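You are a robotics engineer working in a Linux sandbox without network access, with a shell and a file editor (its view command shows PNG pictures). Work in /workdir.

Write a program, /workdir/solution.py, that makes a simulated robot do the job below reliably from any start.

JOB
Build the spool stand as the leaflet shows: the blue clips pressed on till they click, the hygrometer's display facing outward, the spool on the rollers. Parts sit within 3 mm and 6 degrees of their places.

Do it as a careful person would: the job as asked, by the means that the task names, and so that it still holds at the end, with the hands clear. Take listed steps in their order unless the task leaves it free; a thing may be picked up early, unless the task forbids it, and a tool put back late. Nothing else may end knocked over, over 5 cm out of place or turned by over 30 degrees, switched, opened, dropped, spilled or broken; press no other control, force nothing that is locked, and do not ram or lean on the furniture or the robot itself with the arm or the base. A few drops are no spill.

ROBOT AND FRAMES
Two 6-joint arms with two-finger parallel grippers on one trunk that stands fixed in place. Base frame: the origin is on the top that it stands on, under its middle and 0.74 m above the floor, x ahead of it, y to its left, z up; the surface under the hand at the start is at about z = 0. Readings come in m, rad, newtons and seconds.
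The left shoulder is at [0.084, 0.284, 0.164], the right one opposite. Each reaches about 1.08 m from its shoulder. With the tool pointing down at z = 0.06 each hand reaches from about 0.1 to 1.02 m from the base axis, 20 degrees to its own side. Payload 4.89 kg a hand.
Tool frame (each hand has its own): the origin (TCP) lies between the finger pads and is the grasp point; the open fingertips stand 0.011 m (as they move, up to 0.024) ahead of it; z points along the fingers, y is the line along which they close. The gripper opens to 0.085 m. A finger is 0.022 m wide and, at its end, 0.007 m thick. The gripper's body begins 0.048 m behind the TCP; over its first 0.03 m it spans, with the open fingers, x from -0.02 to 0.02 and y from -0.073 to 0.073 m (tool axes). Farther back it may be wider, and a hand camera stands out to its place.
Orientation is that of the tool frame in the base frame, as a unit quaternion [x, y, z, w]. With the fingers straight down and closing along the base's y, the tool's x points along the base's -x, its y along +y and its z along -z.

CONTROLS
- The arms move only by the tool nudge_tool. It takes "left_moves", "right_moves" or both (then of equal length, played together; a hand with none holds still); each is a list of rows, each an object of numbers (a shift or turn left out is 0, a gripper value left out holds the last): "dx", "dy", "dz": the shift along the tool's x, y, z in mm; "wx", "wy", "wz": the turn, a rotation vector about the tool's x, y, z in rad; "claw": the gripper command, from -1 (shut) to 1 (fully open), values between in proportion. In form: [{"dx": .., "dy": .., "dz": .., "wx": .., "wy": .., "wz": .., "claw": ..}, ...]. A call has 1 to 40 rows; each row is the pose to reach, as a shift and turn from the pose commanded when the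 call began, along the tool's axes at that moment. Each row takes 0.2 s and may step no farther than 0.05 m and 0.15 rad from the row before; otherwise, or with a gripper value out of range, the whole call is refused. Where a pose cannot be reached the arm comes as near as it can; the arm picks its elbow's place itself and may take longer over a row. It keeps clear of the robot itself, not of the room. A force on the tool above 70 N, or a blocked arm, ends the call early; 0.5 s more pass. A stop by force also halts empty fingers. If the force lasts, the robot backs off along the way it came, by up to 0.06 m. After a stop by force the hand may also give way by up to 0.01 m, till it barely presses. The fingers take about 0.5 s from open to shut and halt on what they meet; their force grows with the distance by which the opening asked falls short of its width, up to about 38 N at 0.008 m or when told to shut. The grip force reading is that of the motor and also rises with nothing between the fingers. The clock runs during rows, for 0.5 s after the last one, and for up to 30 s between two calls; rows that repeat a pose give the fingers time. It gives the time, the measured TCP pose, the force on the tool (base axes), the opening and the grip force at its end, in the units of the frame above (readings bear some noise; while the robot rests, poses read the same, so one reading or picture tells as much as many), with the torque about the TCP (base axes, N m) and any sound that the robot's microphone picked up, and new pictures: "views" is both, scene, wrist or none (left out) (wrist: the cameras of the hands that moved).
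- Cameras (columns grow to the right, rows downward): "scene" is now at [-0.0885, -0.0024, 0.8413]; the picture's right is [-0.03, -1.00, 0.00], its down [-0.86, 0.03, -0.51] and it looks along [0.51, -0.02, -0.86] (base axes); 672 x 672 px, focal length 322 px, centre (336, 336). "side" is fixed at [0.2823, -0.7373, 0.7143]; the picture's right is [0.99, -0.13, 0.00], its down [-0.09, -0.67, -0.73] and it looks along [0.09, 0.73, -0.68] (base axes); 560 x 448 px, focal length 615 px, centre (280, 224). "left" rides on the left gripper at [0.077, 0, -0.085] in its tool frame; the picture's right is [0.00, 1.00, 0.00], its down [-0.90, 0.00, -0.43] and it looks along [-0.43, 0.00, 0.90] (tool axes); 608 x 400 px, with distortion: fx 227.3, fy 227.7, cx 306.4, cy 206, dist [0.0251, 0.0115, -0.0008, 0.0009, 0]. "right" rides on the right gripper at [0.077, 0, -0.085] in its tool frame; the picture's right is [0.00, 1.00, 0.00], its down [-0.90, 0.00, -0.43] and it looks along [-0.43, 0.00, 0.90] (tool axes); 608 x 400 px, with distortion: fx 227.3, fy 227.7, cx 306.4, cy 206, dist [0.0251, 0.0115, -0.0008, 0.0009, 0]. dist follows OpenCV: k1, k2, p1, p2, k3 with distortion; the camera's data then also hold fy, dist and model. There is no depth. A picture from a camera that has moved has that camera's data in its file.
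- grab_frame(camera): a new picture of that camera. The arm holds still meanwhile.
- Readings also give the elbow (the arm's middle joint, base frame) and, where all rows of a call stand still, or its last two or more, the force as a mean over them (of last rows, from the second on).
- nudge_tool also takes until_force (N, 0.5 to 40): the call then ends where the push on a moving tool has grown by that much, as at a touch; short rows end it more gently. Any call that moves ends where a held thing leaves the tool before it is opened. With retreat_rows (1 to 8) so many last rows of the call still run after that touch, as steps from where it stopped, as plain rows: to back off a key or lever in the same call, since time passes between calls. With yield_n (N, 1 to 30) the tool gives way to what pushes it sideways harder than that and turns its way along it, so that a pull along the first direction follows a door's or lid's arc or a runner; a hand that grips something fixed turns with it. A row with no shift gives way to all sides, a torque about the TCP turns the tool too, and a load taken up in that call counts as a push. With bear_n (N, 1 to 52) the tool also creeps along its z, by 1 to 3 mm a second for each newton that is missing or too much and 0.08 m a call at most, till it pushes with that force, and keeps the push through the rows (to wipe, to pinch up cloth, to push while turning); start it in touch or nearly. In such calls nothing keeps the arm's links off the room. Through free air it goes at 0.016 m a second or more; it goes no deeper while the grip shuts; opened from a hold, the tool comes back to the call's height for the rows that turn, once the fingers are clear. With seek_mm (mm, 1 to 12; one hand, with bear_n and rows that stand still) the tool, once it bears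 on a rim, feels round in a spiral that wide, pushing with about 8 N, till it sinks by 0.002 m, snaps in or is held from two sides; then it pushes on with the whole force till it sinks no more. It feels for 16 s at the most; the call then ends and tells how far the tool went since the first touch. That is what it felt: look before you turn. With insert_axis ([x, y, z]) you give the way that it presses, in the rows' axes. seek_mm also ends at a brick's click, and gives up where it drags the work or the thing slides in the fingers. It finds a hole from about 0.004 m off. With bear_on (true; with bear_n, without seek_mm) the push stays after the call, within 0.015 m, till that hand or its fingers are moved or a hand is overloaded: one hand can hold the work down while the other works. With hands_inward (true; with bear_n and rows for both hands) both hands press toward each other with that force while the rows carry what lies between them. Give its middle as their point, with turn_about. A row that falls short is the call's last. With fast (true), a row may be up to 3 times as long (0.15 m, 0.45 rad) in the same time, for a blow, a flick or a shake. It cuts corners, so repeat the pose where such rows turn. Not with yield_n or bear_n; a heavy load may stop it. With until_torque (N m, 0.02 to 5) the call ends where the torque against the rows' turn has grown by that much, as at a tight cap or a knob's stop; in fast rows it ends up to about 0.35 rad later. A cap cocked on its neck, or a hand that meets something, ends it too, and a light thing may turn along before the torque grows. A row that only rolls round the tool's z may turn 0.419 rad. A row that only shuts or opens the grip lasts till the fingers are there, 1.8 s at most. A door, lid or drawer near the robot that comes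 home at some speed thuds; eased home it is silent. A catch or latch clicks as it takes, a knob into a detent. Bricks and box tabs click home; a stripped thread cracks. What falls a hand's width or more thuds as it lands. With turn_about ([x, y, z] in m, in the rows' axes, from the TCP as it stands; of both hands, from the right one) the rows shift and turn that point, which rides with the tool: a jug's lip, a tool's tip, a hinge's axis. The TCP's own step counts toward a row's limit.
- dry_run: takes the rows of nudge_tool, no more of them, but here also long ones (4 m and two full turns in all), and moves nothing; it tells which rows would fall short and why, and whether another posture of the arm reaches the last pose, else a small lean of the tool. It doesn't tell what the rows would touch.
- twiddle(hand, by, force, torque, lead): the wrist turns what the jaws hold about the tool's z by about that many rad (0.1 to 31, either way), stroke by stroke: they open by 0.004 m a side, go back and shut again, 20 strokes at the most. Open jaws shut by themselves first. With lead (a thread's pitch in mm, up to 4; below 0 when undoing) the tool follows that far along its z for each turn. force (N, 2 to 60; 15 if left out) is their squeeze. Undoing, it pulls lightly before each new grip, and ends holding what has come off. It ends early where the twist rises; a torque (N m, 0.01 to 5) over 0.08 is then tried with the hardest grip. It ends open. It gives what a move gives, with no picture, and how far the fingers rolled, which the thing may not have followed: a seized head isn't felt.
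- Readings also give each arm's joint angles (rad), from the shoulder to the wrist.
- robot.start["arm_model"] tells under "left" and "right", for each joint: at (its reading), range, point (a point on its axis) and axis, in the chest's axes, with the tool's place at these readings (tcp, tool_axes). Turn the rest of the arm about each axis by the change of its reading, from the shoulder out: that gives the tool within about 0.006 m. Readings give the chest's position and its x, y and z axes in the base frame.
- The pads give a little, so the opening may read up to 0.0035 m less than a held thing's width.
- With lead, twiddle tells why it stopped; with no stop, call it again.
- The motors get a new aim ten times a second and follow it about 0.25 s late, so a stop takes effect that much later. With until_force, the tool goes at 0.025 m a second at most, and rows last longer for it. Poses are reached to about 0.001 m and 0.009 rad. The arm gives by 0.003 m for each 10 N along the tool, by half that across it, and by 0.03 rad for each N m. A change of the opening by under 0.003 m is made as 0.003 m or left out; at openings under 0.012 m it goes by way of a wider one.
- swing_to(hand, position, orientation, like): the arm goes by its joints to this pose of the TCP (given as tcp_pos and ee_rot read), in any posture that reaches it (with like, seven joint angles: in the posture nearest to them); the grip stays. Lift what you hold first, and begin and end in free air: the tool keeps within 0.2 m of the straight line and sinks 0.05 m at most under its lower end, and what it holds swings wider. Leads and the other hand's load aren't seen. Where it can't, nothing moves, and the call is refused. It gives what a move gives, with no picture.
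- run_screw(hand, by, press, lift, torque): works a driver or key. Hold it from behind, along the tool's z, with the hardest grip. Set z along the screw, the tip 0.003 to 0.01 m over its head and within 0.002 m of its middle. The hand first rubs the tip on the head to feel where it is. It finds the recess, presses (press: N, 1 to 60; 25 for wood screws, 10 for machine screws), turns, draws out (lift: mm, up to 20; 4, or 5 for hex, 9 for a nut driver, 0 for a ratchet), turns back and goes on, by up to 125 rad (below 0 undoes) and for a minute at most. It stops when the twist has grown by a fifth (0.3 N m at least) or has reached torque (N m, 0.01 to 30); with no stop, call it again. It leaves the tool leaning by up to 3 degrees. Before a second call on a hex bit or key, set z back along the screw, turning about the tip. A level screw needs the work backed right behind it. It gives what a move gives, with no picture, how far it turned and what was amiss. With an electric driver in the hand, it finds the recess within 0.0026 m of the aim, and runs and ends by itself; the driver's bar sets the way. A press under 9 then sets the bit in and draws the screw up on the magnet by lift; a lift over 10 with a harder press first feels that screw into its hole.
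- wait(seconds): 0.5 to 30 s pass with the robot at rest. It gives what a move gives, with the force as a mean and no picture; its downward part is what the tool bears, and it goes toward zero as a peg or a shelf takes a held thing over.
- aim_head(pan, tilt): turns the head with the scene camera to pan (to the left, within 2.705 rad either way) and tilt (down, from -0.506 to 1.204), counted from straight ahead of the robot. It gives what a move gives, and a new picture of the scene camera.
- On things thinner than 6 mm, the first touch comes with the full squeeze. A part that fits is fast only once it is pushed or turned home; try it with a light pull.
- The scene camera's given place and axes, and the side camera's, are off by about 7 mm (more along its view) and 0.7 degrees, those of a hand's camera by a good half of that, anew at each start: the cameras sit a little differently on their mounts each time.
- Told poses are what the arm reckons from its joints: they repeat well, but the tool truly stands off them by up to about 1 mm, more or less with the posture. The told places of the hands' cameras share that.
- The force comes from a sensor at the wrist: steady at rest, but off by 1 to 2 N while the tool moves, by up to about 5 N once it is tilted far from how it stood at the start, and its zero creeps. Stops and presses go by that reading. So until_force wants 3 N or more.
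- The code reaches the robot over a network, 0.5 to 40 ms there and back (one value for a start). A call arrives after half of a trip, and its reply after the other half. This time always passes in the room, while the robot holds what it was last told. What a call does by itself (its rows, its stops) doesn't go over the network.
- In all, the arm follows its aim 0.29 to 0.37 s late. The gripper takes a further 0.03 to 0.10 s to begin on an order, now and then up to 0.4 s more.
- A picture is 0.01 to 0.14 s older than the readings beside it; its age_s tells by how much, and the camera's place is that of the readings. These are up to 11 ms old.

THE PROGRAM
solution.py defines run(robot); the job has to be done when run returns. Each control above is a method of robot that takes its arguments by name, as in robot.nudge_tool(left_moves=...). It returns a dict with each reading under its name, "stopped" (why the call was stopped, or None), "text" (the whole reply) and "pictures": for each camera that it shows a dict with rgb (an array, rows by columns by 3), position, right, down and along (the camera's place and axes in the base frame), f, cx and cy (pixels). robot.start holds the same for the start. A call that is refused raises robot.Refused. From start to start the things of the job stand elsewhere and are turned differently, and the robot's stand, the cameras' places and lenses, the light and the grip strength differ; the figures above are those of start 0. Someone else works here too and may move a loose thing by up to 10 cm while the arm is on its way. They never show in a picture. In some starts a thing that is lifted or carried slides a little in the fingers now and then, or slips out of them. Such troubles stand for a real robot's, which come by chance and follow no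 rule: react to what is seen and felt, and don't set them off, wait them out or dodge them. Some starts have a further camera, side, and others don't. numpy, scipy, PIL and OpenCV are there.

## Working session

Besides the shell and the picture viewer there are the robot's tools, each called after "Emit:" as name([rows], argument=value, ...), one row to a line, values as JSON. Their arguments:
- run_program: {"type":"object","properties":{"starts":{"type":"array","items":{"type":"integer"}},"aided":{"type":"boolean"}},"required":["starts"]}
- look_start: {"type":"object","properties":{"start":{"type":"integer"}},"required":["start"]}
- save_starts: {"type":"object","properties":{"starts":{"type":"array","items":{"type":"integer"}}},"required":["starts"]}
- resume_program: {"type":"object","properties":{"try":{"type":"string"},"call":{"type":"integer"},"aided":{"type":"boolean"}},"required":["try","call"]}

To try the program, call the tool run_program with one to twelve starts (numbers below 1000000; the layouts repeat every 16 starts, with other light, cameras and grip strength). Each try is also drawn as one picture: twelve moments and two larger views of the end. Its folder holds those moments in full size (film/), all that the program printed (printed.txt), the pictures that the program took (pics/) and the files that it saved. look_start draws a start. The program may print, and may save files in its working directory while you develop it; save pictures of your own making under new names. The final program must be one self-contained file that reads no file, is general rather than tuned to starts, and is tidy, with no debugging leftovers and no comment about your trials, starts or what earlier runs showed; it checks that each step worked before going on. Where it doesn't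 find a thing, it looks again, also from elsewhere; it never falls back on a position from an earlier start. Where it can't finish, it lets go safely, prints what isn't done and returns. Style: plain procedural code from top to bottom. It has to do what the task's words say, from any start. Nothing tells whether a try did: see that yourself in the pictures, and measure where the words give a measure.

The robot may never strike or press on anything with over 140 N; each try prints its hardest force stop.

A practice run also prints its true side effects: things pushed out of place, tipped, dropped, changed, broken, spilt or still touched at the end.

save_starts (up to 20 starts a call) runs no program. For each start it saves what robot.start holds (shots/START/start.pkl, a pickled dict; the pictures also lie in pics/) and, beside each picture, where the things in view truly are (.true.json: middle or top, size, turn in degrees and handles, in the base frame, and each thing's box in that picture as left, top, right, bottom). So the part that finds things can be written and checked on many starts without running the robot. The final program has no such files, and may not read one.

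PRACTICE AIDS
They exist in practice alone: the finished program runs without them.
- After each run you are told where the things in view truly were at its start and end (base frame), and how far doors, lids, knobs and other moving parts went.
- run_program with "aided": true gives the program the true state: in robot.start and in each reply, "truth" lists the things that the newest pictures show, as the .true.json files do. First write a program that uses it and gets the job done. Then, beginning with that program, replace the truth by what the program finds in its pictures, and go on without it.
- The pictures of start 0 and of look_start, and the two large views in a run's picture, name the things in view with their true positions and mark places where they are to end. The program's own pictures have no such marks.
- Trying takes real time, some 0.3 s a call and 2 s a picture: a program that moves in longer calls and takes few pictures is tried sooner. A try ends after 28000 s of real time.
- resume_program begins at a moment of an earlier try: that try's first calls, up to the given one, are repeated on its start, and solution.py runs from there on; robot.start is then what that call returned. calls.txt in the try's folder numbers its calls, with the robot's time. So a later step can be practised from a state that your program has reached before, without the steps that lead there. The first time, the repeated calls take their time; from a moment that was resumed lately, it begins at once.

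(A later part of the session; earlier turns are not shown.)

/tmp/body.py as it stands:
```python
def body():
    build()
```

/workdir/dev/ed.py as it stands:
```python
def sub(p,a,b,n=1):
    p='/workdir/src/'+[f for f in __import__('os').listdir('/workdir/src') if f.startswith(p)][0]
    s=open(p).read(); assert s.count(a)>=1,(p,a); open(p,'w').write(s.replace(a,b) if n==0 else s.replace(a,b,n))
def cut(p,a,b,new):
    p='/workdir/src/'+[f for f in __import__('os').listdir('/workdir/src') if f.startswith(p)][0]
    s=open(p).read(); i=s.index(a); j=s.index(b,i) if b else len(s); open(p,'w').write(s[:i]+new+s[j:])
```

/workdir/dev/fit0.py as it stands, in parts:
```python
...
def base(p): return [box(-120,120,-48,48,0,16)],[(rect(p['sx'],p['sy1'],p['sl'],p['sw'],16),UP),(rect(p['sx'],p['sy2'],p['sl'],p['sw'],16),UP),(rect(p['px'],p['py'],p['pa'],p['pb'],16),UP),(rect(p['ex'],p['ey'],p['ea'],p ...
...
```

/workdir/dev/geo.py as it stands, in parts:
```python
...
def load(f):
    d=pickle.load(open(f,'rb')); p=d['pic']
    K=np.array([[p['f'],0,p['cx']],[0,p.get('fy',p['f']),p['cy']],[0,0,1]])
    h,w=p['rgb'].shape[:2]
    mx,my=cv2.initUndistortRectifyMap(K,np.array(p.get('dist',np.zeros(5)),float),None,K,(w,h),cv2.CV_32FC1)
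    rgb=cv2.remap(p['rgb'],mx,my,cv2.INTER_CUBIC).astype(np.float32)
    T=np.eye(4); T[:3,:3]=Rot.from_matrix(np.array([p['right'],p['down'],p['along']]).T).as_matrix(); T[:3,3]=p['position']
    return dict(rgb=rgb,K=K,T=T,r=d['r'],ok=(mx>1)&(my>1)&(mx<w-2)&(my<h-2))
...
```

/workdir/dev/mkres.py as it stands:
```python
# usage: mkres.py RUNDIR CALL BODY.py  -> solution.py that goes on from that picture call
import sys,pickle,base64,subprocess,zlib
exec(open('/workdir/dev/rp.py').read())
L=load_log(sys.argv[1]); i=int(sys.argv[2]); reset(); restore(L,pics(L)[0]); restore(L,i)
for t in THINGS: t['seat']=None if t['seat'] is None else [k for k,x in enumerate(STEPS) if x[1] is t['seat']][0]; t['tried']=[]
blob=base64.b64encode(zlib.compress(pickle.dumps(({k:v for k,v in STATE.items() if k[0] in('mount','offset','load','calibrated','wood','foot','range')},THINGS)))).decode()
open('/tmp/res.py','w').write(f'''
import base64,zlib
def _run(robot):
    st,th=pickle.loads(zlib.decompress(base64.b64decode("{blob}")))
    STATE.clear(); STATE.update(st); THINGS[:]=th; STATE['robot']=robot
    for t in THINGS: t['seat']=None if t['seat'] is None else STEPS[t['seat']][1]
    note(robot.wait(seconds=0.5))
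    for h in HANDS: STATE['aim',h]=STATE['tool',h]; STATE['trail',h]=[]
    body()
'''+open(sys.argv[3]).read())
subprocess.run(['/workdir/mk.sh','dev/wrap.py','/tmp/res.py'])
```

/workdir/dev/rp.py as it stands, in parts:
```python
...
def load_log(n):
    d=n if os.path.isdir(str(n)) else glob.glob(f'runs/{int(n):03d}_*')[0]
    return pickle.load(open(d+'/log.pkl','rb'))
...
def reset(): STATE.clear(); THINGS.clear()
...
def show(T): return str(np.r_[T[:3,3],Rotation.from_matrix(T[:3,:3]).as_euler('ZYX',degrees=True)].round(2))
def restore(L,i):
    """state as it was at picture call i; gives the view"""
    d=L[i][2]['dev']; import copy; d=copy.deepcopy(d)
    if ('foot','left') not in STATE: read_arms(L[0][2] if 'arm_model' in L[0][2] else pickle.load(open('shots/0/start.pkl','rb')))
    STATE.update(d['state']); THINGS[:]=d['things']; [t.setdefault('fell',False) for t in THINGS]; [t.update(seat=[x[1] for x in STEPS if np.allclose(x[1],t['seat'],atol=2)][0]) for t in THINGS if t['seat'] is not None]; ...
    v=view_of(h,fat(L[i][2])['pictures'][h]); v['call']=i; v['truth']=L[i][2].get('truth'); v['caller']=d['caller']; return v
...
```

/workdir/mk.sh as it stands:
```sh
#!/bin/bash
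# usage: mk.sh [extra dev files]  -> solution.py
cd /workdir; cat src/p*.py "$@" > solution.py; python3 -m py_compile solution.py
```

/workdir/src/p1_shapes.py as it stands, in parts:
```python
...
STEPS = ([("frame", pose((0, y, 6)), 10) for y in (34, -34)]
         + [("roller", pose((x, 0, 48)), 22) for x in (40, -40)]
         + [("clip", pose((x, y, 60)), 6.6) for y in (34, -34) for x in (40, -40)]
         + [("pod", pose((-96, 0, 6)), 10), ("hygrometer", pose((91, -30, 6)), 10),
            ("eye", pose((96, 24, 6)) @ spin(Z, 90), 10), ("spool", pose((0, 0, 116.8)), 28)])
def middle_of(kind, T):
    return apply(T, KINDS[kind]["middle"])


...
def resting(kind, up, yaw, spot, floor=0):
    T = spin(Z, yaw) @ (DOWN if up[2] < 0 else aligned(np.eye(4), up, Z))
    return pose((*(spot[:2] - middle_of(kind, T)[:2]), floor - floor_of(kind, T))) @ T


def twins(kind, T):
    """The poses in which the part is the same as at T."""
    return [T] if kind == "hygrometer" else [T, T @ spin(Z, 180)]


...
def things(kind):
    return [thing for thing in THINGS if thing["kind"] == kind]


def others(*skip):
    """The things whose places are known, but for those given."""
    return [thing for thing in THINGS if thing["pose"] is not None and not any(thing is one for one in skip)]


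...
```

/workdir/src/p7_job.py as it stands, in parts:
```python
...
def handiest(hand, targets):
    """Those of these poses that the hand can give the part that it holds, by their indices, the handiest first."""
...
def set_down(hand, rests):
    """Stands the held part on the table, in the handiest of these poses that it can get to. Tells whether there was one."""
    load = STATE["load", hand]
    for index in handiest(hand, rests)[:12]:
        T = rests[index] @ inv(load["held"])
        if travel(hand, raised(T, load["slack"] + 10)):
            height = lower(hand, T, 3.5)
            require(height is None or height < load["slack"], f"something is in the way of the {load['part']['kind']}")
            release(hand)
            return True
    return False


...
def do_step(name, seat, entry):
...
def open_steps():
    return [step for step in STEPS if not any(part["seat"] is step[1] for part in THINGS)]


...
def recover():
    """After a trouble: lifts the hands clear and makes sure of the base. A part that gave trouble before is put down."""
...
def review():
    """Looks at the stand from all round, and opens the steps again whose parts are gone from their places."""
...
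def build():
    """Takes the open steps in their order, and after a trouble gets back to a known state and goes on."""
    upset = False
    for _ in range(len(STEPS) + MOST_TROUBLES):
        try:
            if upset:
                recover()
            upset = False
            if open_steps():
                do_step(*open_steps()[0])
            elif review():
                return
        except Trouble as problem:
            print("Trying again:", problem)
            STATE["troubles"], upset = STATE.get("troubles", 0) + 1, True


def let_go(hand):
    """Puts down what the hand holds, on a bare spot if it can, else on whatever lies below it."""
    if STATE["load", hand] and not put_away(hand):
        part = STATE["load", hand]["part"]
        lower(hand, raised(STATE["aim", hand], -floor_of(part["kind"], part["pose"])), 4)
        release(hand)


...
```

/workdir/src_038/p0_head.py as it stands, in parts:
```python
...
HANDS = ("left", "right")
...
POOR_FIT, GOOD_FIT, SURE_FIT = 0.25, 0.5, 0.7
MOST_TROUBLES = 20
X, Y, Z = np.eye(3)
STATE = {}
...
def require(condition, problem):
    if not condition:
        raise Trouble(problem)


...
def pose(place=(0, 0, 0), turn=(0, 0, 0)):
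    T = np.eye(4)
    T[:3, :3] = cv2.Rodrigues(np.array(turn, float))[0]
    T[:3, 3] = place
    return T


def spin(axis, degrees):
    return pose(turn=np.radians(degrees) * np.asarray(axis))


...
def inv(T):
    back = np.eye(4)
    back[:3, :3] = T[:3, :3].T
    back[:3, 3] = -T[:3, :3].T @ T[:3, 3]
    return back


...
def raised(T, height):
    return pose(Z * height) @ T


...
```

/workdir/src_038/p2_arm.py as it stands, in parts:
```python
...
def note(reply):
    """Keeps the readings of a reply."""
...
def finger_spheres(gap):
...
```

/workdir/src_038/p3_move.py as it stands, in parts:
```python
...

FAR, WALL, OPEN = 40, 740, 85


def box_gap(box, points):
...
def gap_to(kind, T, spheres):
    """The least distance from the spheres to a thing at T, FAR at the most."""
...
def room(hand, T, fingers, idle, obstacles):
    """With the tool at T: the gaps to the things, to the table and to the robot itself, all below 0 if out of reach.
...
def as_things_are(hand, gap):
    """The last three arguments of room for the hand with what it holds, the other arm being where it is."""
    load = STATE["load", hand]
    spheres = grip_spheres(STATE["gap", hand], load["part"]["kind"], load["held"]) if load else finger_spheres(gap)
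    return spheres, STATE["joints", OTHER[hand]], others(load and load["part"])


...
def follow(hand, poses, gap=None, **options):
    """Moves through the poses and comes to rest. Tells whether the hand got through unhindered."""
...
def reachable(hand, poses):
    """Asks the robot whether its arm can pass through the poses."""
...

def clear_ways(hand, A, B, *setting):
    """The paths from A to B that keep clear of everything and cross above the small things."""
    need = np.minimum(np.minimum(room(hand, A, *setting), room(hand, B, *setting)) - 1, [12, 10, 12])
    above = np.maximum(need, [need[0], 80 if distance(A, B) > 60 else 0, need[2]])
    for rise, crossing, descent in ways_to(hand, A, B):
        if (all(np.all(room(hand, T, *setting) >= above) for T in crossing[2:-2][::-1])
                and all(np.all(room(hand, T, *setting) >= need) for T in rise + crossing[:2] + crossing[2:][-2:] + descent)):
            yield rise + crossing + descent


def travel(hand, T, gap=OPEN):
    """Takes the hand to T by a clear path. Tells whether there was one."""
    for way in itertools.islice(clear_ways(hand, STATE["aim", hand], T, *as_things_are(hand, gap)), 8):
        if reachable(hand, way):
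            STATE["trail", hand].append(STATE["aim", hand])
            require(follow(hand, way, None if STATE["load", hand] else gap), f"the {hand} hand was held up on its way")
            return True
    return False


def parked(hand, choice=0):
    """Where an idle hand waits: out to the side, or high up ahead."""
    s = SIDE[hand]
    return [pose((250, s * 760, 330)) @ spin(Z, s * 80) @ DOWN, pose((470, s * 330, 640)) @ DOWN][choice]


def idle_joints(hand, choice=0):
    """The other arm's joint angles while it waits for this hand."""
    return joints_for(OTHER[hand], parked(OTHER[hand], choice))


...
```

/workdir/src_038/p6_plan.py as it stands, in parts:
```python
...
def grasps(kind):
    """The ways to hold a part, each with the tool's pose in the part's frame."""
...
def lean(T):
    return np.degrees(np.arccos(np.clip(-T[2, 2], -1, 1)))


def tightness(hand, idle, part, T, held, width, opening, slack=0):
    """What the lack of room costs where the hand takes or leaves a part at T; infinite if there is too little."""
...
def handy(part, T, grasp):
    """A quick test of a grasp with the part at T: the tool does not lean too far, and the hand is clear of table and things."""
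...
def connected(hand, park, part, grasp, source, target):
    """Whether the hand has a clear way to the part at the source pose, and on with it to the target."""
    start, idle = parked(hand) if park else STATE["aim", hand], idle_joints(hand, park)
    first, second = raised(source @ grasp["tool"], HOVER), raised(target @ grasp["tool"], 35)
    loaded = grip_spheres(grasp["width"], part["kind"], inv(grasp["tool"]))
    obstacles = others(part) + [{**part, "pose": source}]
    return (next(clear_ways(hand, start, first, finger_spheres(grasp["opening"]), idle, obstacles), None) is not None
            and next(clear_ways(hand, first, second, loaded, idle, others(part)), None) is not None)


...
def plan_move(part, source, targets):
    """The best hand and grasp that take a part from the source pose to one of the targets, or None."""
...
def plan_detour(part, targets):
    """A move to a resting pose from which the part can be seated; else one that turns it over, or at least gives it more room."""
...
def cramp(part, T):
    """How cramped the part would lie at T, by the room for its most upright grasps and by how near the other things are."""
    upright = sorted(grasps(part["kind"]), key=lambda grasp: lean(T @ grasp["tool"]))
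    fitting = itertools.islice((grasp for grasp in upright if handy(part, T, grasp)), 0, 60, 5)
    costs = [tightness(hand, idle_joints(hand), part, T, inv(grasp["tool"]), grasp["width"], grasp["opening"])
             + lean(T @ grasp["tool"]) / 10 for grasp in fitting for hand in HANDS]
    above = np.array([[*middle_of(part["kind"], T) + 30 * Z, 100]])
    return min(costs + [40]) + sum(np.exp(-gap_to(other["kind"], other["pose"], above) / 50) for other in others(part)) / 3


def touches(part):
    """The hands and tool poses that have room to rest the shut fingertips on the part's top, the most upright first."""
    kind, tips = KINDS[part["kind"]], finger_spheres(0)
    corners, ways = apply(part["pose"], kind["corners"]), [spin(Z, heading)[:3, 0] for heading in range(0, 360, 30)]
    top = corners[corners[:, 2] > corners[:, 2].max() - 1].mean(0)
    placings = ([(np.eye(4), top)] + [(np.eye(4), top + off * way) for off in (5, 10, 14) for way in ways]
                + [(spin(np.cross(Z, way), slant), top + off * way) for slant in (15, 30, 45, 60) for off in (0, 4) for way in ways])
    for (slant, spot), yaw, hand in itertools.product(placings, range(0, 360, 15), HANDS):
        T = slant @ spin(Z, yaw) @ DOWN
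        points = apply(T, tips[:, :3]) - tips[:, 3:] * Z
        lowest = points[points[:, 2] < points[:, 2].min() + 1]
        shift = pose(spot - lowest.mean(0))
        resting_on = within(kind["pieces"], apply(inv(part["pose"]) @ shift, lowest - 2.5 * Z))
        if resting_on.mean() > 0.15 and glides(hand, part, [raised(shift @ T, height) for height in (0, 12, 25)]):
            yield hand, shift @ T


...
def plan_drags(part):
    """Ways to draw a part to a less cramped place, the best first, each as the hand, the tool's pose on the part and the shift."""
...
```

```bash
cd /workdir; grep -v best runs/042_*/dev.txt | sed -n '/^204/,/^282/p'; cat dev/mc.py | head -60; cat dev/dg.py
```

```text
204   seated clip True 0.84 err [ 0.6 -0.1 -1.4] y53.0 t0
208   lower 4 0.5 [-0.2  0.4]
211   REPLY snap None
212   pressed
222 inspect clip [ 197.7  434.5    5.7 -102.5    0.    90. ] err [ 0.1  0.  -0.3] y-102.0 t90
222 plan clip None
222 detour ('right', 1, 39, 22, '[262.6  60.    5.8 -90.    0.   90. ]')
231   refit clip [ 197.4  433.8    5.7 -102.4    0.    90. ] 0.87 err [-0.1 -0.6 -0.3] y-102.0 t90
233   refit clip [ 197.4  434.1    5.6 -102.3    0.    90. ] 0.88 err [-0.2 -0.4 -0.4] y-102.0 t90
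235   picked gap 21.9
245   REPLY None stopped in row 4 (right hand): the held thing left the tool; the commanded pose is now the measured one
245 TROUBLE the clip left the fingers 0.88
270 inspect clip [150.8 446.2   5.7  36.5   0.   90. ] err [ 0.3  1.2 -0.3] y-145.0 t90
276 inspect clip [150.7 445.7   5.7  33.7   0.   90. ] err [ 0.1  0.5 -0.3] y-145.0 t90
276 plan clip None
276 detour None
276 TROUBLE x dragged False [150.7 445.7   5.7  33.7   0.   90. ]
276 TROUBLE the clip cannot be grasped where it lies 0.88
282 inspect clip [151.  446.2   5.7  36.4   0.   90. ] err [ 0.5  1.2 -0.3] y-145.0 t90
import sys; sys.path.insert(0,'/workdir/dev'); ARGS=sys.argv[1:]; sys.argv=['x']
exec(open('/workdir/dev/pl.py').read())
def staged(s,n=4):
    setup(s); base=things('base')[0]
    for name,seat,entry in STEPS[:n]:
        loose=[p for p in things(name) if p['seat'] is None]
        part=min(loose,key=lambda p:distance(p['pose'],base['pose']@seat)) if loose else add_thing(name)
        part['seat']=seat; set_pose(base,base['pose'])
    return [p for p in things('clip') if p['seat'] is None][0]
def landing(part,rng):
    """a clip that rolls from a random place in a random direction and stops at walls"""
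    while 1:
        up=[Y,-Y,Y,-Y,Y,-Y,X,-X,-Z,-Z][rng.integers(10)]; yaw=rng.uniform(0,360)
        p=np.array([rng.uniform(120,520),rng.uniform(-250,400)]); a=rng.uniform(0,2*np.pi); d=np.array([np.cos(a),np.sin(a)])
        def free(p):
            sp=moved(resting('clip',up,yaw,p),skin_spheres('clip'))
            feet=np.vstack([POLE]+[arm_spheres(h,STATE['joints',h])[0] for h in HANDS])
            return p[0]<700 and p[0]>0 and sphere_gap(sp,feet)>0 and all(gap_to(o['kind'],o['pose'],sp)>0 for o in others(part))
        if not free(p): continue
        for k in range(int(rng.exponential(120)/4)):
            if not free(p+4*d):
                q=p-d*rng.uniform(0,25); p=q if free(q) else p; break
            p=p+4*d
        return resting('clip',up,yaw,p)
def graspable(part,T):
    for g in grasps('clip'):
        if handy(part,T,g):
            for h,pk in itertools.product(HANDS,(0,1)):
                if tightness(h,joints_for(OTHER[h],parked(OTHER[h],pk)),part,T,inv(g['tool']),g['width'],g['opening'])<np.inf: return True
    return False
if ARGS and ARGS[0]=='mc':
  out=[]
  for s in map(int,ARGS[1:]):
    part=staged(s); rng=np.random.default_rng(s); bad=0; N=30
    for k in range(N):
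        T=part['pose']=landing(part,rng)
        if not graspable(part,T):
            bad+=1; m=middle_of('clip',T); out.append((s,T))
            print(s,m[:2].round(),up_of(T),[(o['kind'],round(gap_to(o['kind'],o['pose'],np.array([[*m,0]])))) for o in others(part) if gap_to(o['kind'],o['pose'],np.array([[*m,0]]))<39],flush=True)
    print('layout',s,'bad',bad,'of',N,flush=True)
  pickle.dump(out,open(f'/tmp/bad_{ARGS[1]}.pkl','wb'))
def topview(centre,scale=2.0,size=700,extra=()):
    im=np.full((size,size,3),235,np.uint8)
    COL={'orange':(255,140,0),'blue':(0,0,255),'green':(0,160,0),'yellow':(200,200,0),'black':(0,0,0),'white':(150,150,150),'grey':(90,90,90),'spool':(160,0,160),None:(160,120,60)}
    px=lambda P:np.column_stack([size/2-(P[:,1]-centre[1])*scale,size/2-(P[:,0]-centre[0])*scale]).round().astype(np.int32)
    for th in list(others())+list(extra):
        for pc in KINDS[th['kind']]['pieces']: cv2.polylines(im,[cv2.convexHull(px(apply(th['pose'],pc['corners'])))],True,th.get('col') or COL[KINDS[th['kind']]['colour']],1)
    return im
import sys; ARG=sys.argv[1:]; sys.argv=['x']
exec(open('/workdir/dev/mc.py').read())
def solve(part,seat,n=4):
    base=things('base')[0]; homes=[base['pose']@o for o in twins(part['kind'],seat)]; out=[]
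    for k in range(n):
        t0=time.time()
        p=plan_move(part,part['pose'],homes)
        if p: return out+[f'direct']
        p,rest=plan_detour(part,homes)
        if p: return out+[f'detour {up_of(rest)}']
        t1=time.time(); d=next(plan_drags(part),None)
        if not d: return out+[f'FAIL({t1-t0:.0f}s,{time.time()-t1:.0f}s)']
        out.append(f"drag {d[0][0]} lean{lean(d[1]):.0f} {d[2][:2,3].round()} ({t1-t0:.0f}s,{time.time()-t1:.0f}s)"); part['pose']=d[2]@part['pose']
    return out+['MANY']
if ARG and ARG[0]=='known':
    staged(0,0); part=things('frame')[0]; part['pose']=resting('frame',Y,-84,np.array([513,37.])); print(things('base')[0]['pose'][:2,3],solve(part,STEPS[0][1]),flush=True)
    part['pose']=resting('frame',-Y,-84,np.array([513,37.])); print(solve(part,STEPS[0][1]),flush=True)
    part=staged(2,6); base=things('base')[0]
    for yaw in (0,45,180): 
        part['pose']=base['pose']@resting('clip',X,yaw,np.array([-26.7,20.4]),16); print(yaw,solve(part,STEPS[6][1]),flush=True)
```

View /workdir/runs/042_start47/film.png

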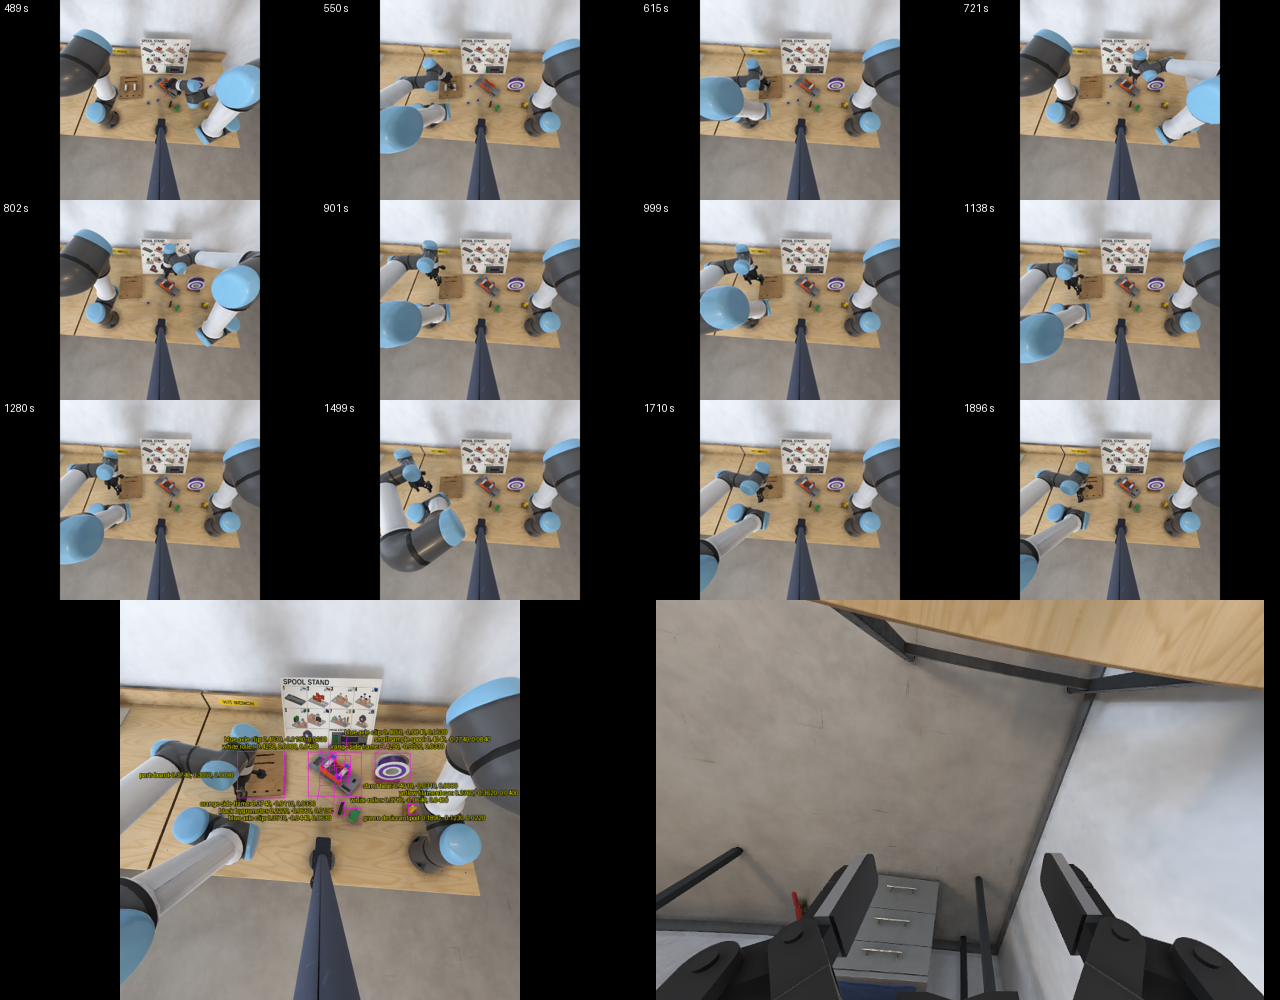

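```bash
cd /workdir; cat > /tmp/d1.py <<'E'
exec(open('/workdir/dev/rp.py').read())
import collections
L=load_log('runs/042_start47'); reset(); restore(L,276)
for h in HANDS: STATE['aim',h]=STATE['tool',h]; STATE['trail',h]=[]
part=[p for p in things('clip') if p['seat'] is None][0]; print(show(part['pose']), STATE['foot','left'])
T=part['pose']; res=[]
t0=time.time()
for g in grasps('clip'):
    if g['opening']-g['width']==8 and handy(part,T,g):
        for h,pk in itertools.product(HANDS,(0,1)):
            r=room(h,T@g['tool'],finger_spheres(g['opening']),idle_joints(h,pk),others(part))
            if r[0]>-90: res.append((r[2],h,pk,g['width'],round(lean(T@g['tool'])),r.round(1),round(g['cost']),tightness(h,idle_joints(h,pk),part,T,inv(g['tool']),g['width'],g['opening'])))
res.sort(key=lambda r:-r[0]); print(len(res),time.time()-t0)
for r in res[:25]: print(r[1:])
print(collections.Counter((r[1],r[2],r[3],r[4]) for r in res if r[-1]<np.inf))
t0=time.time(); tc=list(itertools.islice(touches(part),0,400)); print(len(tc),time.time()-t0,collections.Counter((h,round(lean(T))) for h,T in tc))
print(cramp(part,T))
E
python3 /tmp/d1.py
```

```text
[150.76 446.24   5.75  36.47   0.    90.  ] [ 59.9 420.2 164.1]
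382 2.02554988861084
('left', 0, 18.5, 60, array([40. ,  1. , -5.4]), 30, inf)
('left', 1, 18.5, 60, array([40. ,  1. , -5.4]), 30, inf)
('left', 0, 18.5, 60, array([40. ,  1.4, -6.7]), 28, inf)
('left', 1, 18.5, 60, array([40. ,  1.4, -6.7]), 28, inf)
('left', 0, 18.5, 45, array([40. ,  1.2, -7.1]), 54, inf)
('left', 1, 18.5, 45, array([40. ,  1.2, -7.1]), 54, inf)
('left', 0, 18.5, 52, array([40. ,  1.3, -7.8]), 30, inf)
('left', 1, 18.5, 52, array([40. ,  1.3, -7.8]), 30, inf)
('left', 0, 18.5, 38, array([40. ,  2.6, -8.8]), 54, inf)
('left', 1, 18.5, 38, array([40. ,  2.6, -8.8]), 54, inf)
('left', 0, 18.5, 52, array([40. ,  1.4, -9.2]), 28, inf)
('left', 1, 18.5, 52, array([40. ,  1.4, -9.2]), 28, inf)
('left', 0, 18.5, 38, array([ 40. ,   1.5, -14.3]), 32, inf)
('left', 1, 18.5, 38, array([ 40. ,   1.5, -14.3]), 32, inf)
('left', 0, 18.5, 45, array([ 40. ,   1.6, -15. ]), 30, inf)
('left', 1, 18.5, 45, array([ 40. ,   1.6, -15. ]), 30, inf)
('left', 0, 18.5, 30, array([ 40. ,   4.2, -16.2]), 54, inf)
('left', 1, 18.5, 30, array([ 40. ,   4.2, -16.2]), 54, inf)
('left', 0, 18.5, 45, array([ 40. ,   1.6, -16.4]), 28, inf)
('left', 1, 18.5, 45, array([ 40. ,   1.6, -16.4]), 28, inf)
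('left', 0, 18.5, 38, array([ 40. ,   1.9, -16.5]), 30, inf)
('left', 1, 18.5, 38, array([ 40. ,   1.9, -16.5]), 30, inf)
('left', 0, 18.5, 30, array([ 40. ,   1.4, -16.9]), 34, inf)
('left', 1, 18.5, 30, array([ 40. ,   1.4, -16.9]), 34, inf)
('left', 0, 18.5, 38, array([ 40. ,   1.8, -17.8]), 28, inf)
Counter()
1 5.737347841262817 Counter({('left', 60): 1})
42.523172187023796
```

```bash
cd /workdir; cat > /tmp/d2.py <<'E'
exec(open('/workdir/dev/rp.py').read())
L=load_log('runs/042_start47')
for i in range(230,247):
    n,kw,r=L[i]; h='right'
    print(i,n,len(kw.get('right_moves',[])),(1000*np.array(r.get(h+'_tcp_pos',[0]))).round(),r.get(h+'_finger_gap'),r.get('time_s'), r['text'][:230] if n=='dry_run' else '')
E
python3 /tmp/d2.py; grep -c "left the fingers" runs/03[1-9]*/printed.txt | tr '\n' ' '
```

```text
230 nudge_tool 21 [193. 436.  88.] 0.0365 959.6 
231 grab_frame 0 [0] None None 
232 nudge_tool 16 [193. 435.  29.] 0.0365 963.6 
233 grab_frame 0 [0] None None 
234 nudge_tool 3 [193. 435.  29.] 0.0219 965.4 
235 nudge_tool 7 [192. 435.  89.] 0.0219 967.5 
236 dry_run 0 [0] None None left hand would fall short: row 9, 10, 11, 12, 13, 14, 15, 16, 17, 18, 19, 20 (row 9: the arm would meet the other arm; short by 0.017 m and 0.035 rad; another posture of the arm reaches the last pose)
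237 dry_run 0 [0] None None left hand would fall short: row 9, 10, 11, 12, 13, 14, 15, 16, 17, 18, 19, 20 (row 9: the arm would meet the other arm; short by 0.017 m and 0.035 rad; another posture of the arm reaches the last pose)
238 dry_run 0 [0] None None left hand would fall short: row 9, 10, 11, 12, 13, 14, 15, 16, 17, 18, 19, 20 (row 9: the arm would meet the other arm; short by 0.017 m and 0.035 rad; another posture of the arm reaches the last pose)
239 dry_run 0 [0] None None left hand would fall short: row 7, 8, 9, 10, 11, 12, 13, 14, 15, 16, 17, 18, 19 (row 7: the arm would meet the other arm; short by 0.006 m and 0.017 rad; another posture of the arm reaches the last pose)
240 dry_run 0 [0] None None left hand would fall short: row 7, 8, 9, 10, 11, 12, 13, 14, 15, 16, 17, 18, 19 (row 7: the arm would meet the other arm; short by 0.006 m and 0.017 rad; another posture of the arm reaches the last pose)
241 dry_run 0 [0] None None left hand would fall short: row 7, 8, 9, 10, 11, 12, 13, 14, 15, 16, 17, 18, 19 (row 7: the arm would meet the other arm; short by 0.006 m and 0.017 rad; another posture of the arm reaches the last pose)
242 dry_run 0 [0] None None left hand would fall short: row 7, 8, 9, 10, 11, 12, 13, 14, 15, 16, 17, 18, 19 (row 7: the arm would meet the other arm; short by 0.006 m and 0.017 rad; another posture of the arm reaches the last pose)
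243 dry_run 0 [0] None None left hand would fall short: row 7, 8, 9, 10, 11, 12, 13, 14, 15, 16, 17, 18, 19 (row 7: the arm would meet the other arm; short by 0.006 m and 0.017 rad; another posture of the arm reaches the last pose)
244 dry_run 30 [0] None None every row is in reach
245 nudge_tool 34 [286. 391. 128.] 0.0 973.8 
246 dry_run 32 [0] None None every row is in reach
runs/031_start34/printed.txt:0 runs/031_start35/printed.txt:0 runs/031_start36/printed.txt:0 runs/031_start37/printed.txt:0 runs/031_start38/printed.txt:0 runs/031_start39/printed.txt:0 runs/031_start40/printed.txt:1 runs/031_start41/printed.txt:0 runs/033_start40/printed.txt:2 runs/034_start42/printed.txt:0 runs/034_start43/printed.txt:1 runs/034_start44/printed.txt:0 runs/034_start46/printed.txt:1 runs/034_start47/printed.txt:2 runs/034_start48/printed.txt:1 runs/034_start49/printed.txt:0 runs/034_start50/printed.txt:2 runs/034_start51/printed.txt:0 runs/034_start52/printed.txt:0 runs/034_start56/printed.txt:1 runs/034_start77/printed.txt:0 runs/035_start0/printed.txt:4 runs/035_start14/printed.txt:3 runs/035_start3/printed.txt:4 runs/035_start9/printed.txt:5 runs/036_start1/printed.txt:2 runs/036_start12/printed.txt:2 runs/036_start5/printed.txt:2 runs/036_start8/printed.txt:2 runs/037_start43/printed.txt:0 runs/037_start47/printed.txt:0 runs/037_start50/printed.txt:0 runs/037_start56/printed.txt:4 runs/038_start53/printed.txt:0 runs/038_start54/printed.txt:0 runs/038_start55/printed.txt:3 runs/038_start57/printed.txt:0 runs/038_start58/printed.txt:2 runs/038_start59/printed.txt:2 runs/039_start47/printed.txt:2 runs/039_start59/printed.txt:1 
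```

```bash
cd /workdir; cat > /tmp/d1.py <<'E'
exec(open('/workdir/dev/rp.py').read())
import collections
L=load_log('runs/042_start47'); reset(); restore(L,276)
for h in HANDS: STATE['aim',h]=STATE['tool',h]; STATE['trail',h]=[]
part=[p for p in things('clip') if p['seat'] is None][0]
tc=list(itertools.islice(touches(part),0,400)); h,T=tc[0]; print(show(T),T[:3,2])
for hh in (0,12,25,40): print(hh,room(h,raised(T,hh),finger_spheres(0),idle_joints(h),others(part)))
for head in range(0,360,30):
    print(head,[room(h,pose(w*spin(Z,head)[:3,0])@T,finger_spheres(0),idle_joints(h),others(part))[2].round() for w in (8,16,48,104)], round(cramp(part,pose(72*spin(Z,head)[:3,0])@part['pose']),1))
t0=time.time(); d=list(itertools.islice(plan_drags(part),12)); print(len(d),time.time()-t0,[x[2][:2,3].round() for x in d])
ways=list(itertools.islice(clear_ways(h,STATE['aim',h],raised(T,25),*as_things_are(h,0)),3)); print(len(ways))
# the set-down that was not found
restore(L,233); h='right'; part=[p for p in things('clip') if p['seat'] is None][0]
held=inv(STATE['tool',h])@part['pose']; note(L[235][2]); STATE['load',h]={'part':part,'held':held,'taken':held,'width':22,'slack':15}; note(L[235][2])
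for k in HANDS: STATE['aim',k]=STATE['tool',k]
rest=resting('clip',Y,-90,np.array([260.,60])); print(show(rest)); print(handiest(h,[rest]))
for up in (25,30,35,60): print(up,len(list(itertools.islice(clear_ways(h,STATE['aim',h],raised(rest@inv(held),up),*as_things_are(h,85)),3))))
E
python3 /tmp/d1.py; sed -n 222,236p runs/042_start47/calls.txt;  sed -n 272,290p runs/042_start47/calls.txt
```

```text
[ 171.88  449.18   33.97 -178.19  -56.77 -155.85] [-0.75 -0.43 -0.5 ]
0 [40.   11.14  3.9 ]
12 [40.   23.14  3.69]
25 [40.   36.14  3.1 ]
40 [40.   51.14  4.32]
0 [np.float64(12.0), np.float64(20.0), np.float64(29.0), np.float64(32.0)] 43.0
30 [np.float64(11.0), np.float64(19.0), np.float64(28.0), np.float64(29.0)] 42.6
60 [np.float64(9.0), np.float64(15.0), np.float64(26.0), np.float64(25.0)] 42.4
90 [np.float64(6.0), np.float64(8.0), np.float64(21.0), np.float64(19.0)] 42.4
120 [np.float64(2.0), np.float64(-0.0), np.float64(-2.0), np.float64(8.0)] 42.4
150 [np.float64(-2.0), np.float64(-8.0), np.float64(-26.0), np.float64(-31.0)] 42.4
180 [np.float64(-4.0), np.float64(-12.0), np.float64(-42.0), np.float64(-99.0)] 42.4
210 [np.float64(-4.0), np.float64(-11.0), np.float64(-39.0), np.float64(-99.0)] 42.4
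240 [np.float64(-1.0), np.float64(-6.0), np.float64(-18.0), np.float64(-66.0)] 42.4
270 [np.float64(3.0), np.float64(2.0), np.float64(0.0), np.float64(-17.0)] 42.6
300 [np.float64(7.0), np.float64(10.0), np.float64(25.0), np.float64(35.0)] 43.0
330 [np.float64(10.0), np.float64(16.0), np.float64(30.0), np.float64(34.0)] 43.4
0 28.969061374664307 []
1
[262.6   60.     5.75 -90.     0.    90.  ]
[np.int64(0)]
25 0
30 0
35 1
60 3
222 422.6 s nudge_tool
223 424.9 s nudge_tool
224 425.0 s dry_run
225 429.5 s nudge_tool
226 432.1 s nudge_tool
227 432.1 s grab_frame
228 434.1 s nudge_tool
229 440.2 s nudge_tool
230 446.3 s nudge_tool
231 448.3 s nudge_tool
232 451.8 s nudge_tool
233 460.5 s nudge_tool
234 463.7 s nudge_tool
235 463.7 s dry_run
236 465.4 s nudge_tool
272 536.6 s nudge_tool
273 536.6 s grab_frame
274 536.7 s dry_run
275 544.2 s nudge_tool
276 544.3 s dry_run
277 547.8 s nudge_tool
278 550.3 s nudge_tool
279 550.3 s grab_frame
280 550.4 s dry_run
281 554.2 s nudge_tool
282 554.3 s grab_frame
283 556.2 s dry_run
284 559.7 s nudge_tool
285 562.5 s nudge_tool
286 562.5 s grab_frame
287 566.6 s nudge_tool
288 566.6 s grab_frame
289 568.1 s nudge_tool
290 570.2 s nudge_tool
```

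```bash
cd /workdir; for r in 020 021 022 023 025 026 027 028 029 030 031 033 034 037 038 039; do cat runs/${r}_*/printed.txt 2>/dev/null; done | grep "Trying again" | sort | uniq -c | sort -rn; ls -d runs/0{20,21,22,23,25,26,27,28,29,30,31,33,34,37,38,39}_* | wc -l; cat runs/038_start59/printed.txt
```

```text
     58 Trying again: the clip cannot be grasped where it lies
     55 Trying again: the clip left the fingers
     53 Trying again: the right hand cannot get out of the way
     48 Trying again: the spool cannot be found
     37 Trying again: the clip has slid in the fingers
     30 Trying again: there is no way to put the frame down
     30 Trying again: the frame cannot be grasped where it lies
     26 Trying again: there is no way to the clip
     26 Trying again: the left hand cannot get out of the way
     19 Trying again: the eye cannot be grasped where it lies
     14 Trying again: no camera gets a view of the hygrometer
     10 Trying again: the frame left the fingers
     10 Trying again: the fingers met something on the way to the clip
      6 Trying again: the hygrometer left the fingers
      4 Trying again: the pod left the fingers
      4 Trying again: the hygrometer does not go into its place
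      4 Trying again: the hygrometer cannot be found
      4 Trying again: the eye left the fingers
      4 Trying again: the clip is not where it was
      3 Trying again: the spool left the fingers
      2 Trying again: there is no way to the pod
      2 Trying again: the spool has slid in the fingers
      2 Trying again: the roller left the fingers
      2 Trying again: the roller is not where it was
      2 Trying again: the hygrometer cannot be grasped where it lies
      1 Trying again: there is no way to the eye
      1 Trying again: the spool does not go into its place
      1 Trying again: the pod is not where it was
      1 Trying again: the part met nothing in its place
      1 Trying again: the hygrometer is not held as it seems
      1 Trying again: the hygrometer cannot be made out
      1 Trying again: the frame does not go into its place
      1 Trying again: the eye does not go into its place
      1 Trying again: the clip is not seen in its place
      1 Trying again: the clip does not sit in its notch
      1 Trying again: the clip does not go into its place
      1 Trying again: the clip did not click
77
Trying again: the roller left the fingers
Trying again: the spool has slid in the fingers
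Trying again: the spool has slid in the fingers
Trying again: the spool does not go into its place
Trying again: the spool left the fingers
Trying again: the spool cannot be found
Trying again: the spool cannot be found
Trying again: the spool cannot be found
Trying again: the spool cannot be found
Trying again: the spool cannot be found
Trying again: the spool cannot be found
Trying again: the spool cannot be found
Trying again: the spool cannot be found
Trying again: the spool cannot be found
Trying again: the spool cannot be found
Trying again: the spool cannot be found
Trying again: the spool cannot be found
Trying again: the spool cannot be found
Trying again: the spool cannot be found
Trying again: the spool cannot be found
Trying again: the spool cannot be found
Not done: spool
```

```bash
cd /workdir; for f in $(grep -l "spool left" runs/*/printed.txt); do d=$(dirname $f); echo "== $d"; uniq -c $f; [ -f $d/dev.txt ] && grep -v best $d/dev.txt | grep -B12 -m1 "spool left"; done
```

```text
== runs/027_start10
      2 Trying again: the clip left the fingers
      1 Trying again: the pod left the fingers
      1 Trying again: the hygrometer left the fingers
      1 Trying again: the eye left the fingers
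      1 Trying again: the spool left the fingers
     15 Trying again: the spool cannot be found
      1 Not done: spool
642   refit eye [ 319.1 -325.1    5.6 -150.9   -0.     0. ] 0.93 err [ 0.1 -0.1 -0.4] y-61.0 t0
644   picked gap 19.9
647   in hand [-0.1  0.1 -0.1] [-0.   0.1  0. ] 0.91 err [ 0.4  0.7 -0.5] y12.0 t0
647   refit base [ 270.3 -110.     0.  -168.2   -0.    -0. ] 0.74 err [ 0.3  0.  -0.3] y-168.0 t0
649   lower 3.5 -0.2 [0.1 0.2]
652   seated eye True 0.94 err [0.2 0.9 0. ] y12.0 t0
659 inspect spool [ 428.9 -280.5   84.3 -111.5    0.    -0. ] err [-0.1  0.5  0.3] y-111.0 t90
659 plan spool ('right', 0, 2, 44, 0)
662   refit spool [ 428.9 -280.4   84.3 -111.5    0.    -0. ] 0.74 err [-0.1  0.6  0.3] y-111.0 t90
664   refit spool [ 429.1 -280.3   84.  -111.5    0.    -0. ] 0.82 err [0.1 0.7 0. ] y-111.0 t90
666   picked gap 44.1
668 TROUBLE x injected drop spool [ 352.2 -172.   187.3  -43.1    0.2    0.1]
670 TROUBLE the spool left the fingers 0.82
== runs/027_start3
      1 Trying again: the pod left the fingers
      1 Trying again: the hygrometer left the fingers
      1 Trying again: the eye left the fingers
      1 Trying again: the spool left the fingers
     17 Trying again: the spool cannot be found
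      1 Not done: spool
512   picked gap 20.0
514 TROUBLE x injected drop eye [373.7 -85.   60.1   4.5   0.   -0.1]
516 TROUBLE the eye left the fingers 0.92
534 inspect eye [373.5 -84.7   6.2   4.6  -0.    0. ] err [0.5 0.3 0.2] y-85.0 t0
540 inspect eye [373.5 -84.6   6.    4.5  -0.    0. ] err [ 0.5  0.4 -0. ] y-85.0 t0
540   seated eye True 0.87 err [ 0.8 -0.2  0. ] y-85.0 t0
547 inspect spool [ 451.  -285.3   84.3   56.    -0.     0. ] err [ 1.  -0.3  0.3] y-124.0 t90
547 plan spool ('right', 0, 1, 44, 0)
550   refit spool [ 450.8 -285.3   84.2   55.9   -0.     0. ] 0.87 err [ 0.8 -0.3  0.2] y-124.0 t90
552   refit spool [ 450.6 -285.3   84.2   55.9   -0.     0. ] 0.88 err [ 0.6 -0.3  0.2] y-124.0 t90
554   picked gap 43.9
556 TROUBLE x injected drop spool [ 450.6 -259.4  147.6   59.3    0.1   -0.1]
558 TROUBLE the spool left the fingers 0.88
== runs/038_start59
      1 Trying again: the roller left the fingers
      2 Trying again: the spool has slid in the fingers
      1 Trying again: the spool does not go into its place
      1 Trying again: the spool left the fingers
     16 Trying again: the spool cannot be found
      1 Not done: spool
```

```bash
cd /workdir; python3 - <<'E'
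exec(open('/workdir/dev/ed.py').read())
sub('p3','''FAR, WALL, OPEN = 40, 740, 85
''','''FAR, WALL, OPEN = 40, 740, 85
WIDE_BERTH, NARROW_BERTH = (12, 10, 12), (7, 10, 3)
''')
sub('p3','''def clear_ways(hand, A, B, *setting):''','''def clear_ways(hand, A, B, berth, *setting):''')
sub('p3','''- 1, [12, 10, 12])''','''- 1, berth)''')
cut('p3','''    for way in itertools.islice(clear_ways(hand, STATE["aim", hand], T,''','''def parked''','''    for berth in (WIDE_BERTH, NARROW_BERTH):
        for way in itertools.islice(clear_ways(hand, STATE["aim", hand], T, berth, *as_things_are(hand, gap)), 8):
            if reachable(hand, way):
                STATE["trail", hand].append(STATE["aim", hand])
                require(follow(hand, way, None if STATE["load", hand] else gap), f"the {hand} hand was held up on its way")
                return True
    return False


''')
sub('p6','clear_ways(hand, start, first, finger','clear_ways(hand, start, first, WIDE_BERTH, finger')
sub('p6','clear_ways(hand, first, second, loaded','clear_ways(hand, first, second, WIDE_BERTH, loaded')
sub('p7','raised(T, load["slack"] + 10)','raised(T, max(35, load["slack"] + 5))')
cut('p6','''    above = np.array([[*middle_of(part["kind"], T) + 30 * Z, 100]])''','''def touches''','''    middle = middle_of(part["kind"], T)
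    gaps = [gap_to(other["kind"], other["pose"], np.array([[*middle + 30 * Z, 100]])) for other in others(part)]
    gaps += [np.linalg.norm((middle - STATE["foot", hand])[:2]) - 300 for hand in HANDS]
    return min(costs + [40]) + np.exp(-np.array(gaps) / 50).sum() / 3


''')
sub('p6','by how near the other things are."""','by how near the things and arms are."""')
sub('p6','for slant in (15, 30, 45, 60) for off','for slant in (15, 30, 45, 58, 66) for off')
E
grep -n "clear_ways" dev/*.py | head; cat > /tmp/d1.py <<'E'
exec(open('/workdir/dev/rp.py').read())
import collections
L=load_log('runs/042_start47'); reset(); restore(L,276)
for h in HANDS: STATE['aim',h]=STATE['tool',h]; STATE['trail',h]=[]
part=[p for p in things('clip') if p['seat'] is None][0]
tc=list(itertools.islice(touches(part),0,400)); print(collections.Counter((h,round(lean(T))) for h,T in tc))
t0=time.time(); d=list(itertools.islice(plan_drags(part),12)); print(len(d),time.time()-t0,[x[2][:2,3].round() for x in d])
part['pose']=d[0][2]@part['pose']; base=things('base')[0]; seat=open_steps()[0][1]; homes=[base['pose']@o for o in twins('clip',seat)]
t0=time.time(); print(plan_move(part,part['pose'],homes) is not None, plan_detour(part,homes)[1],time.time()-t0)
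E
python3 /tmp/d1.py
```

```text
dev/rw.py:16:            way=next(clear_ways(h,A,B,*setting)); STATE['load',h]=None
Counter({('left', 66): 2, ('left', 58): 1})
12 31.080486297607422 [array([139.,  80.]), array([123., 103.]), array([150.,  55.]), array([103., 123.]), array([ 80., 139.]), array([158.,  28.]), array([ 55., 150.]), array([160.,   0.]), array([ 28., 158.]), array([90., 52.]), array([98., 36.]), array([  0., 160.])]
True [[  1.     0.     0.   260.  ]
 [  0.     0.    -1.    62.6 ]
 [  0.     1.     0.     5.75]
 [  0.     0.     0.     1.  ]] 7.252549648284912
```

```bash
cd /workdir; python3 - <<'E'
exec(open('/workdir/dev/ed.py').read())
sub('p0','MOST_TROUBLES = 20\n','MOST_ROUNDS, MOST_TROUBLES_IN_A_ROW = 45, 10\n')
cut('p7','''    upset = False
    for _ in range(len(STEPS) + MOST_TROUBLES):''','''def let_go''','''    in_a_row = 0
    for _ in range(MOST_ROUNDS):
        try:
            if in_a_row:
                recover()
            if open_steps():
                do_step(*open_steps()[0])
            elif review():
                return
            in_a_row = 0
        except Trouble as problem:
            STATE["troubles"], in_a_row = STATE.get("troubles", 0) + 1, in_a_row + 1
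            if in_a_row > MOST_TROUBLES_IN_A_ROW:
                return
            print("Trying again:", problem)


''')
E
sed -n 518,524p runs/042_start47/calls.txt; python3 dev/mkres.py runs/042_start47 276 /tmp/body.py
```

```text
518 1033.0 s grab_frame
519 1033.2 s dry_run
520 1036.8 s nudge_tool
521 1036.8 s grab_frame
522 1066.8 s dry_run
523 1069.7 s nudge_tool
524 1069.8 s grab_frame
```

Emit:
resume_program(try="runs/042_start47", call=521, aided=true)

```text
start 47: the program ran to its end; ended at 2038 s after 537 calls; force stops 0; side effects: none; picture: runs/043_start47/film.png
truly, at the start (base frame, m): stand base middle [0.401, -0.032, 0.008], turned -126.0 degrees; orange side frame middle [0.426, 0.313, 0.033], turned -82.0 degrees; white roller middle [0.351, 0.342, 0.026], turned -82.0 degrees; orange side frame middle [0.471, 0.32, 0.033], turned -82.0 degrees; white roller middle [0.363, 0.262, 0.026], turned -82.0 degrees; green desiccant pod middle [0.189, -0.123, 0.022], turned -120.0 degrees; black hygrometer middle [0.222, -0.066, 0.019], turned -14.0 degrees; yellow filament eye middle [0.236, -0.362, 0.04], turned -94.0 degrees; small sample spool middle [0.404, -0.278, 0.084], turned -91.0 degrees; blue axle clip middle [0.395, 0.125, 0.006], turned -60.0 degrees; blue axle clip middle [0.195, 0.435, 0.006], turned -102.0 degrees; blue axle clip middle [0.225, 0.126, 0.006], turned 71.0 degrees; blue axle clip middle [0.258, 0.044, 0.006], turned -18.0 degrees; leaflet middle [0.641, 0.01, 0.133], turned -87.0 degrees; spool rest middle [0.404, -0.276, 0.01], turned -91.0 degrees; parts board middle [0.374, 0.306, 0.009], turned -82.0 degrees
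truly, at the end (base frame, m): stand base middle [0.401, -0.031, 0.008], turned -127.0 degrees; orange side frame middle [0.429, -0.052, 0.033], turned -127.0 degrees; white roller middle [0.426, 0.001, 0.048], turned -127.0 degrees; orange side frame middle [0.374, -0.011, 0.033], turned -127.0 degrees; white roller middle [0.377, -0.063, 0.048], turned -127.0 degrees; green desiccant pod middle [0.458, 0.046, 0.028], turned -127.0 degrees; black hygrometer middle [0.323, -0.086, 0.025], turned -127.0 degrees; yellow filament eye middle [0.363, -0.123, 0.04], turned 54.0 degrees; small sample spool middle [0.402, -0.032, 0.116], turned -127.0 degrees; blue axle clip middle [0.405, -0.084, 0.064], turned -126.0 degrees; blue axle clip middle [0.398, 0.021, 0.063], turned 53.0 degrees; blue axle clip middle [0.225, 0.126, 0.006], turned 71.0 degrees; blue axle clip middle [0.135, -0.066, 0.006], turned 152.0 degrees; spool rest middle [0.404, -0.276, 0.01], turned -91.0 degrees; leaflet middle [0.641, 0.01, 0.133], turned -87.0 degrees; guide rest middle [0.236, -0.362, 0.007], turned -94.0 degrees
Trying again: no hand can press the clip
Trying again: no hand can press the clip
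Trying again: no hand can press the clip
Trying again: no hand can press the clip
Trying again: no hand can press the clip
Trying again: no hand can press the clip
Trying again: no hand can press the clip
Trying again: no hand can press the clip
Trying again: no hand can press the clip
Trying again: no hand can press the clip
```

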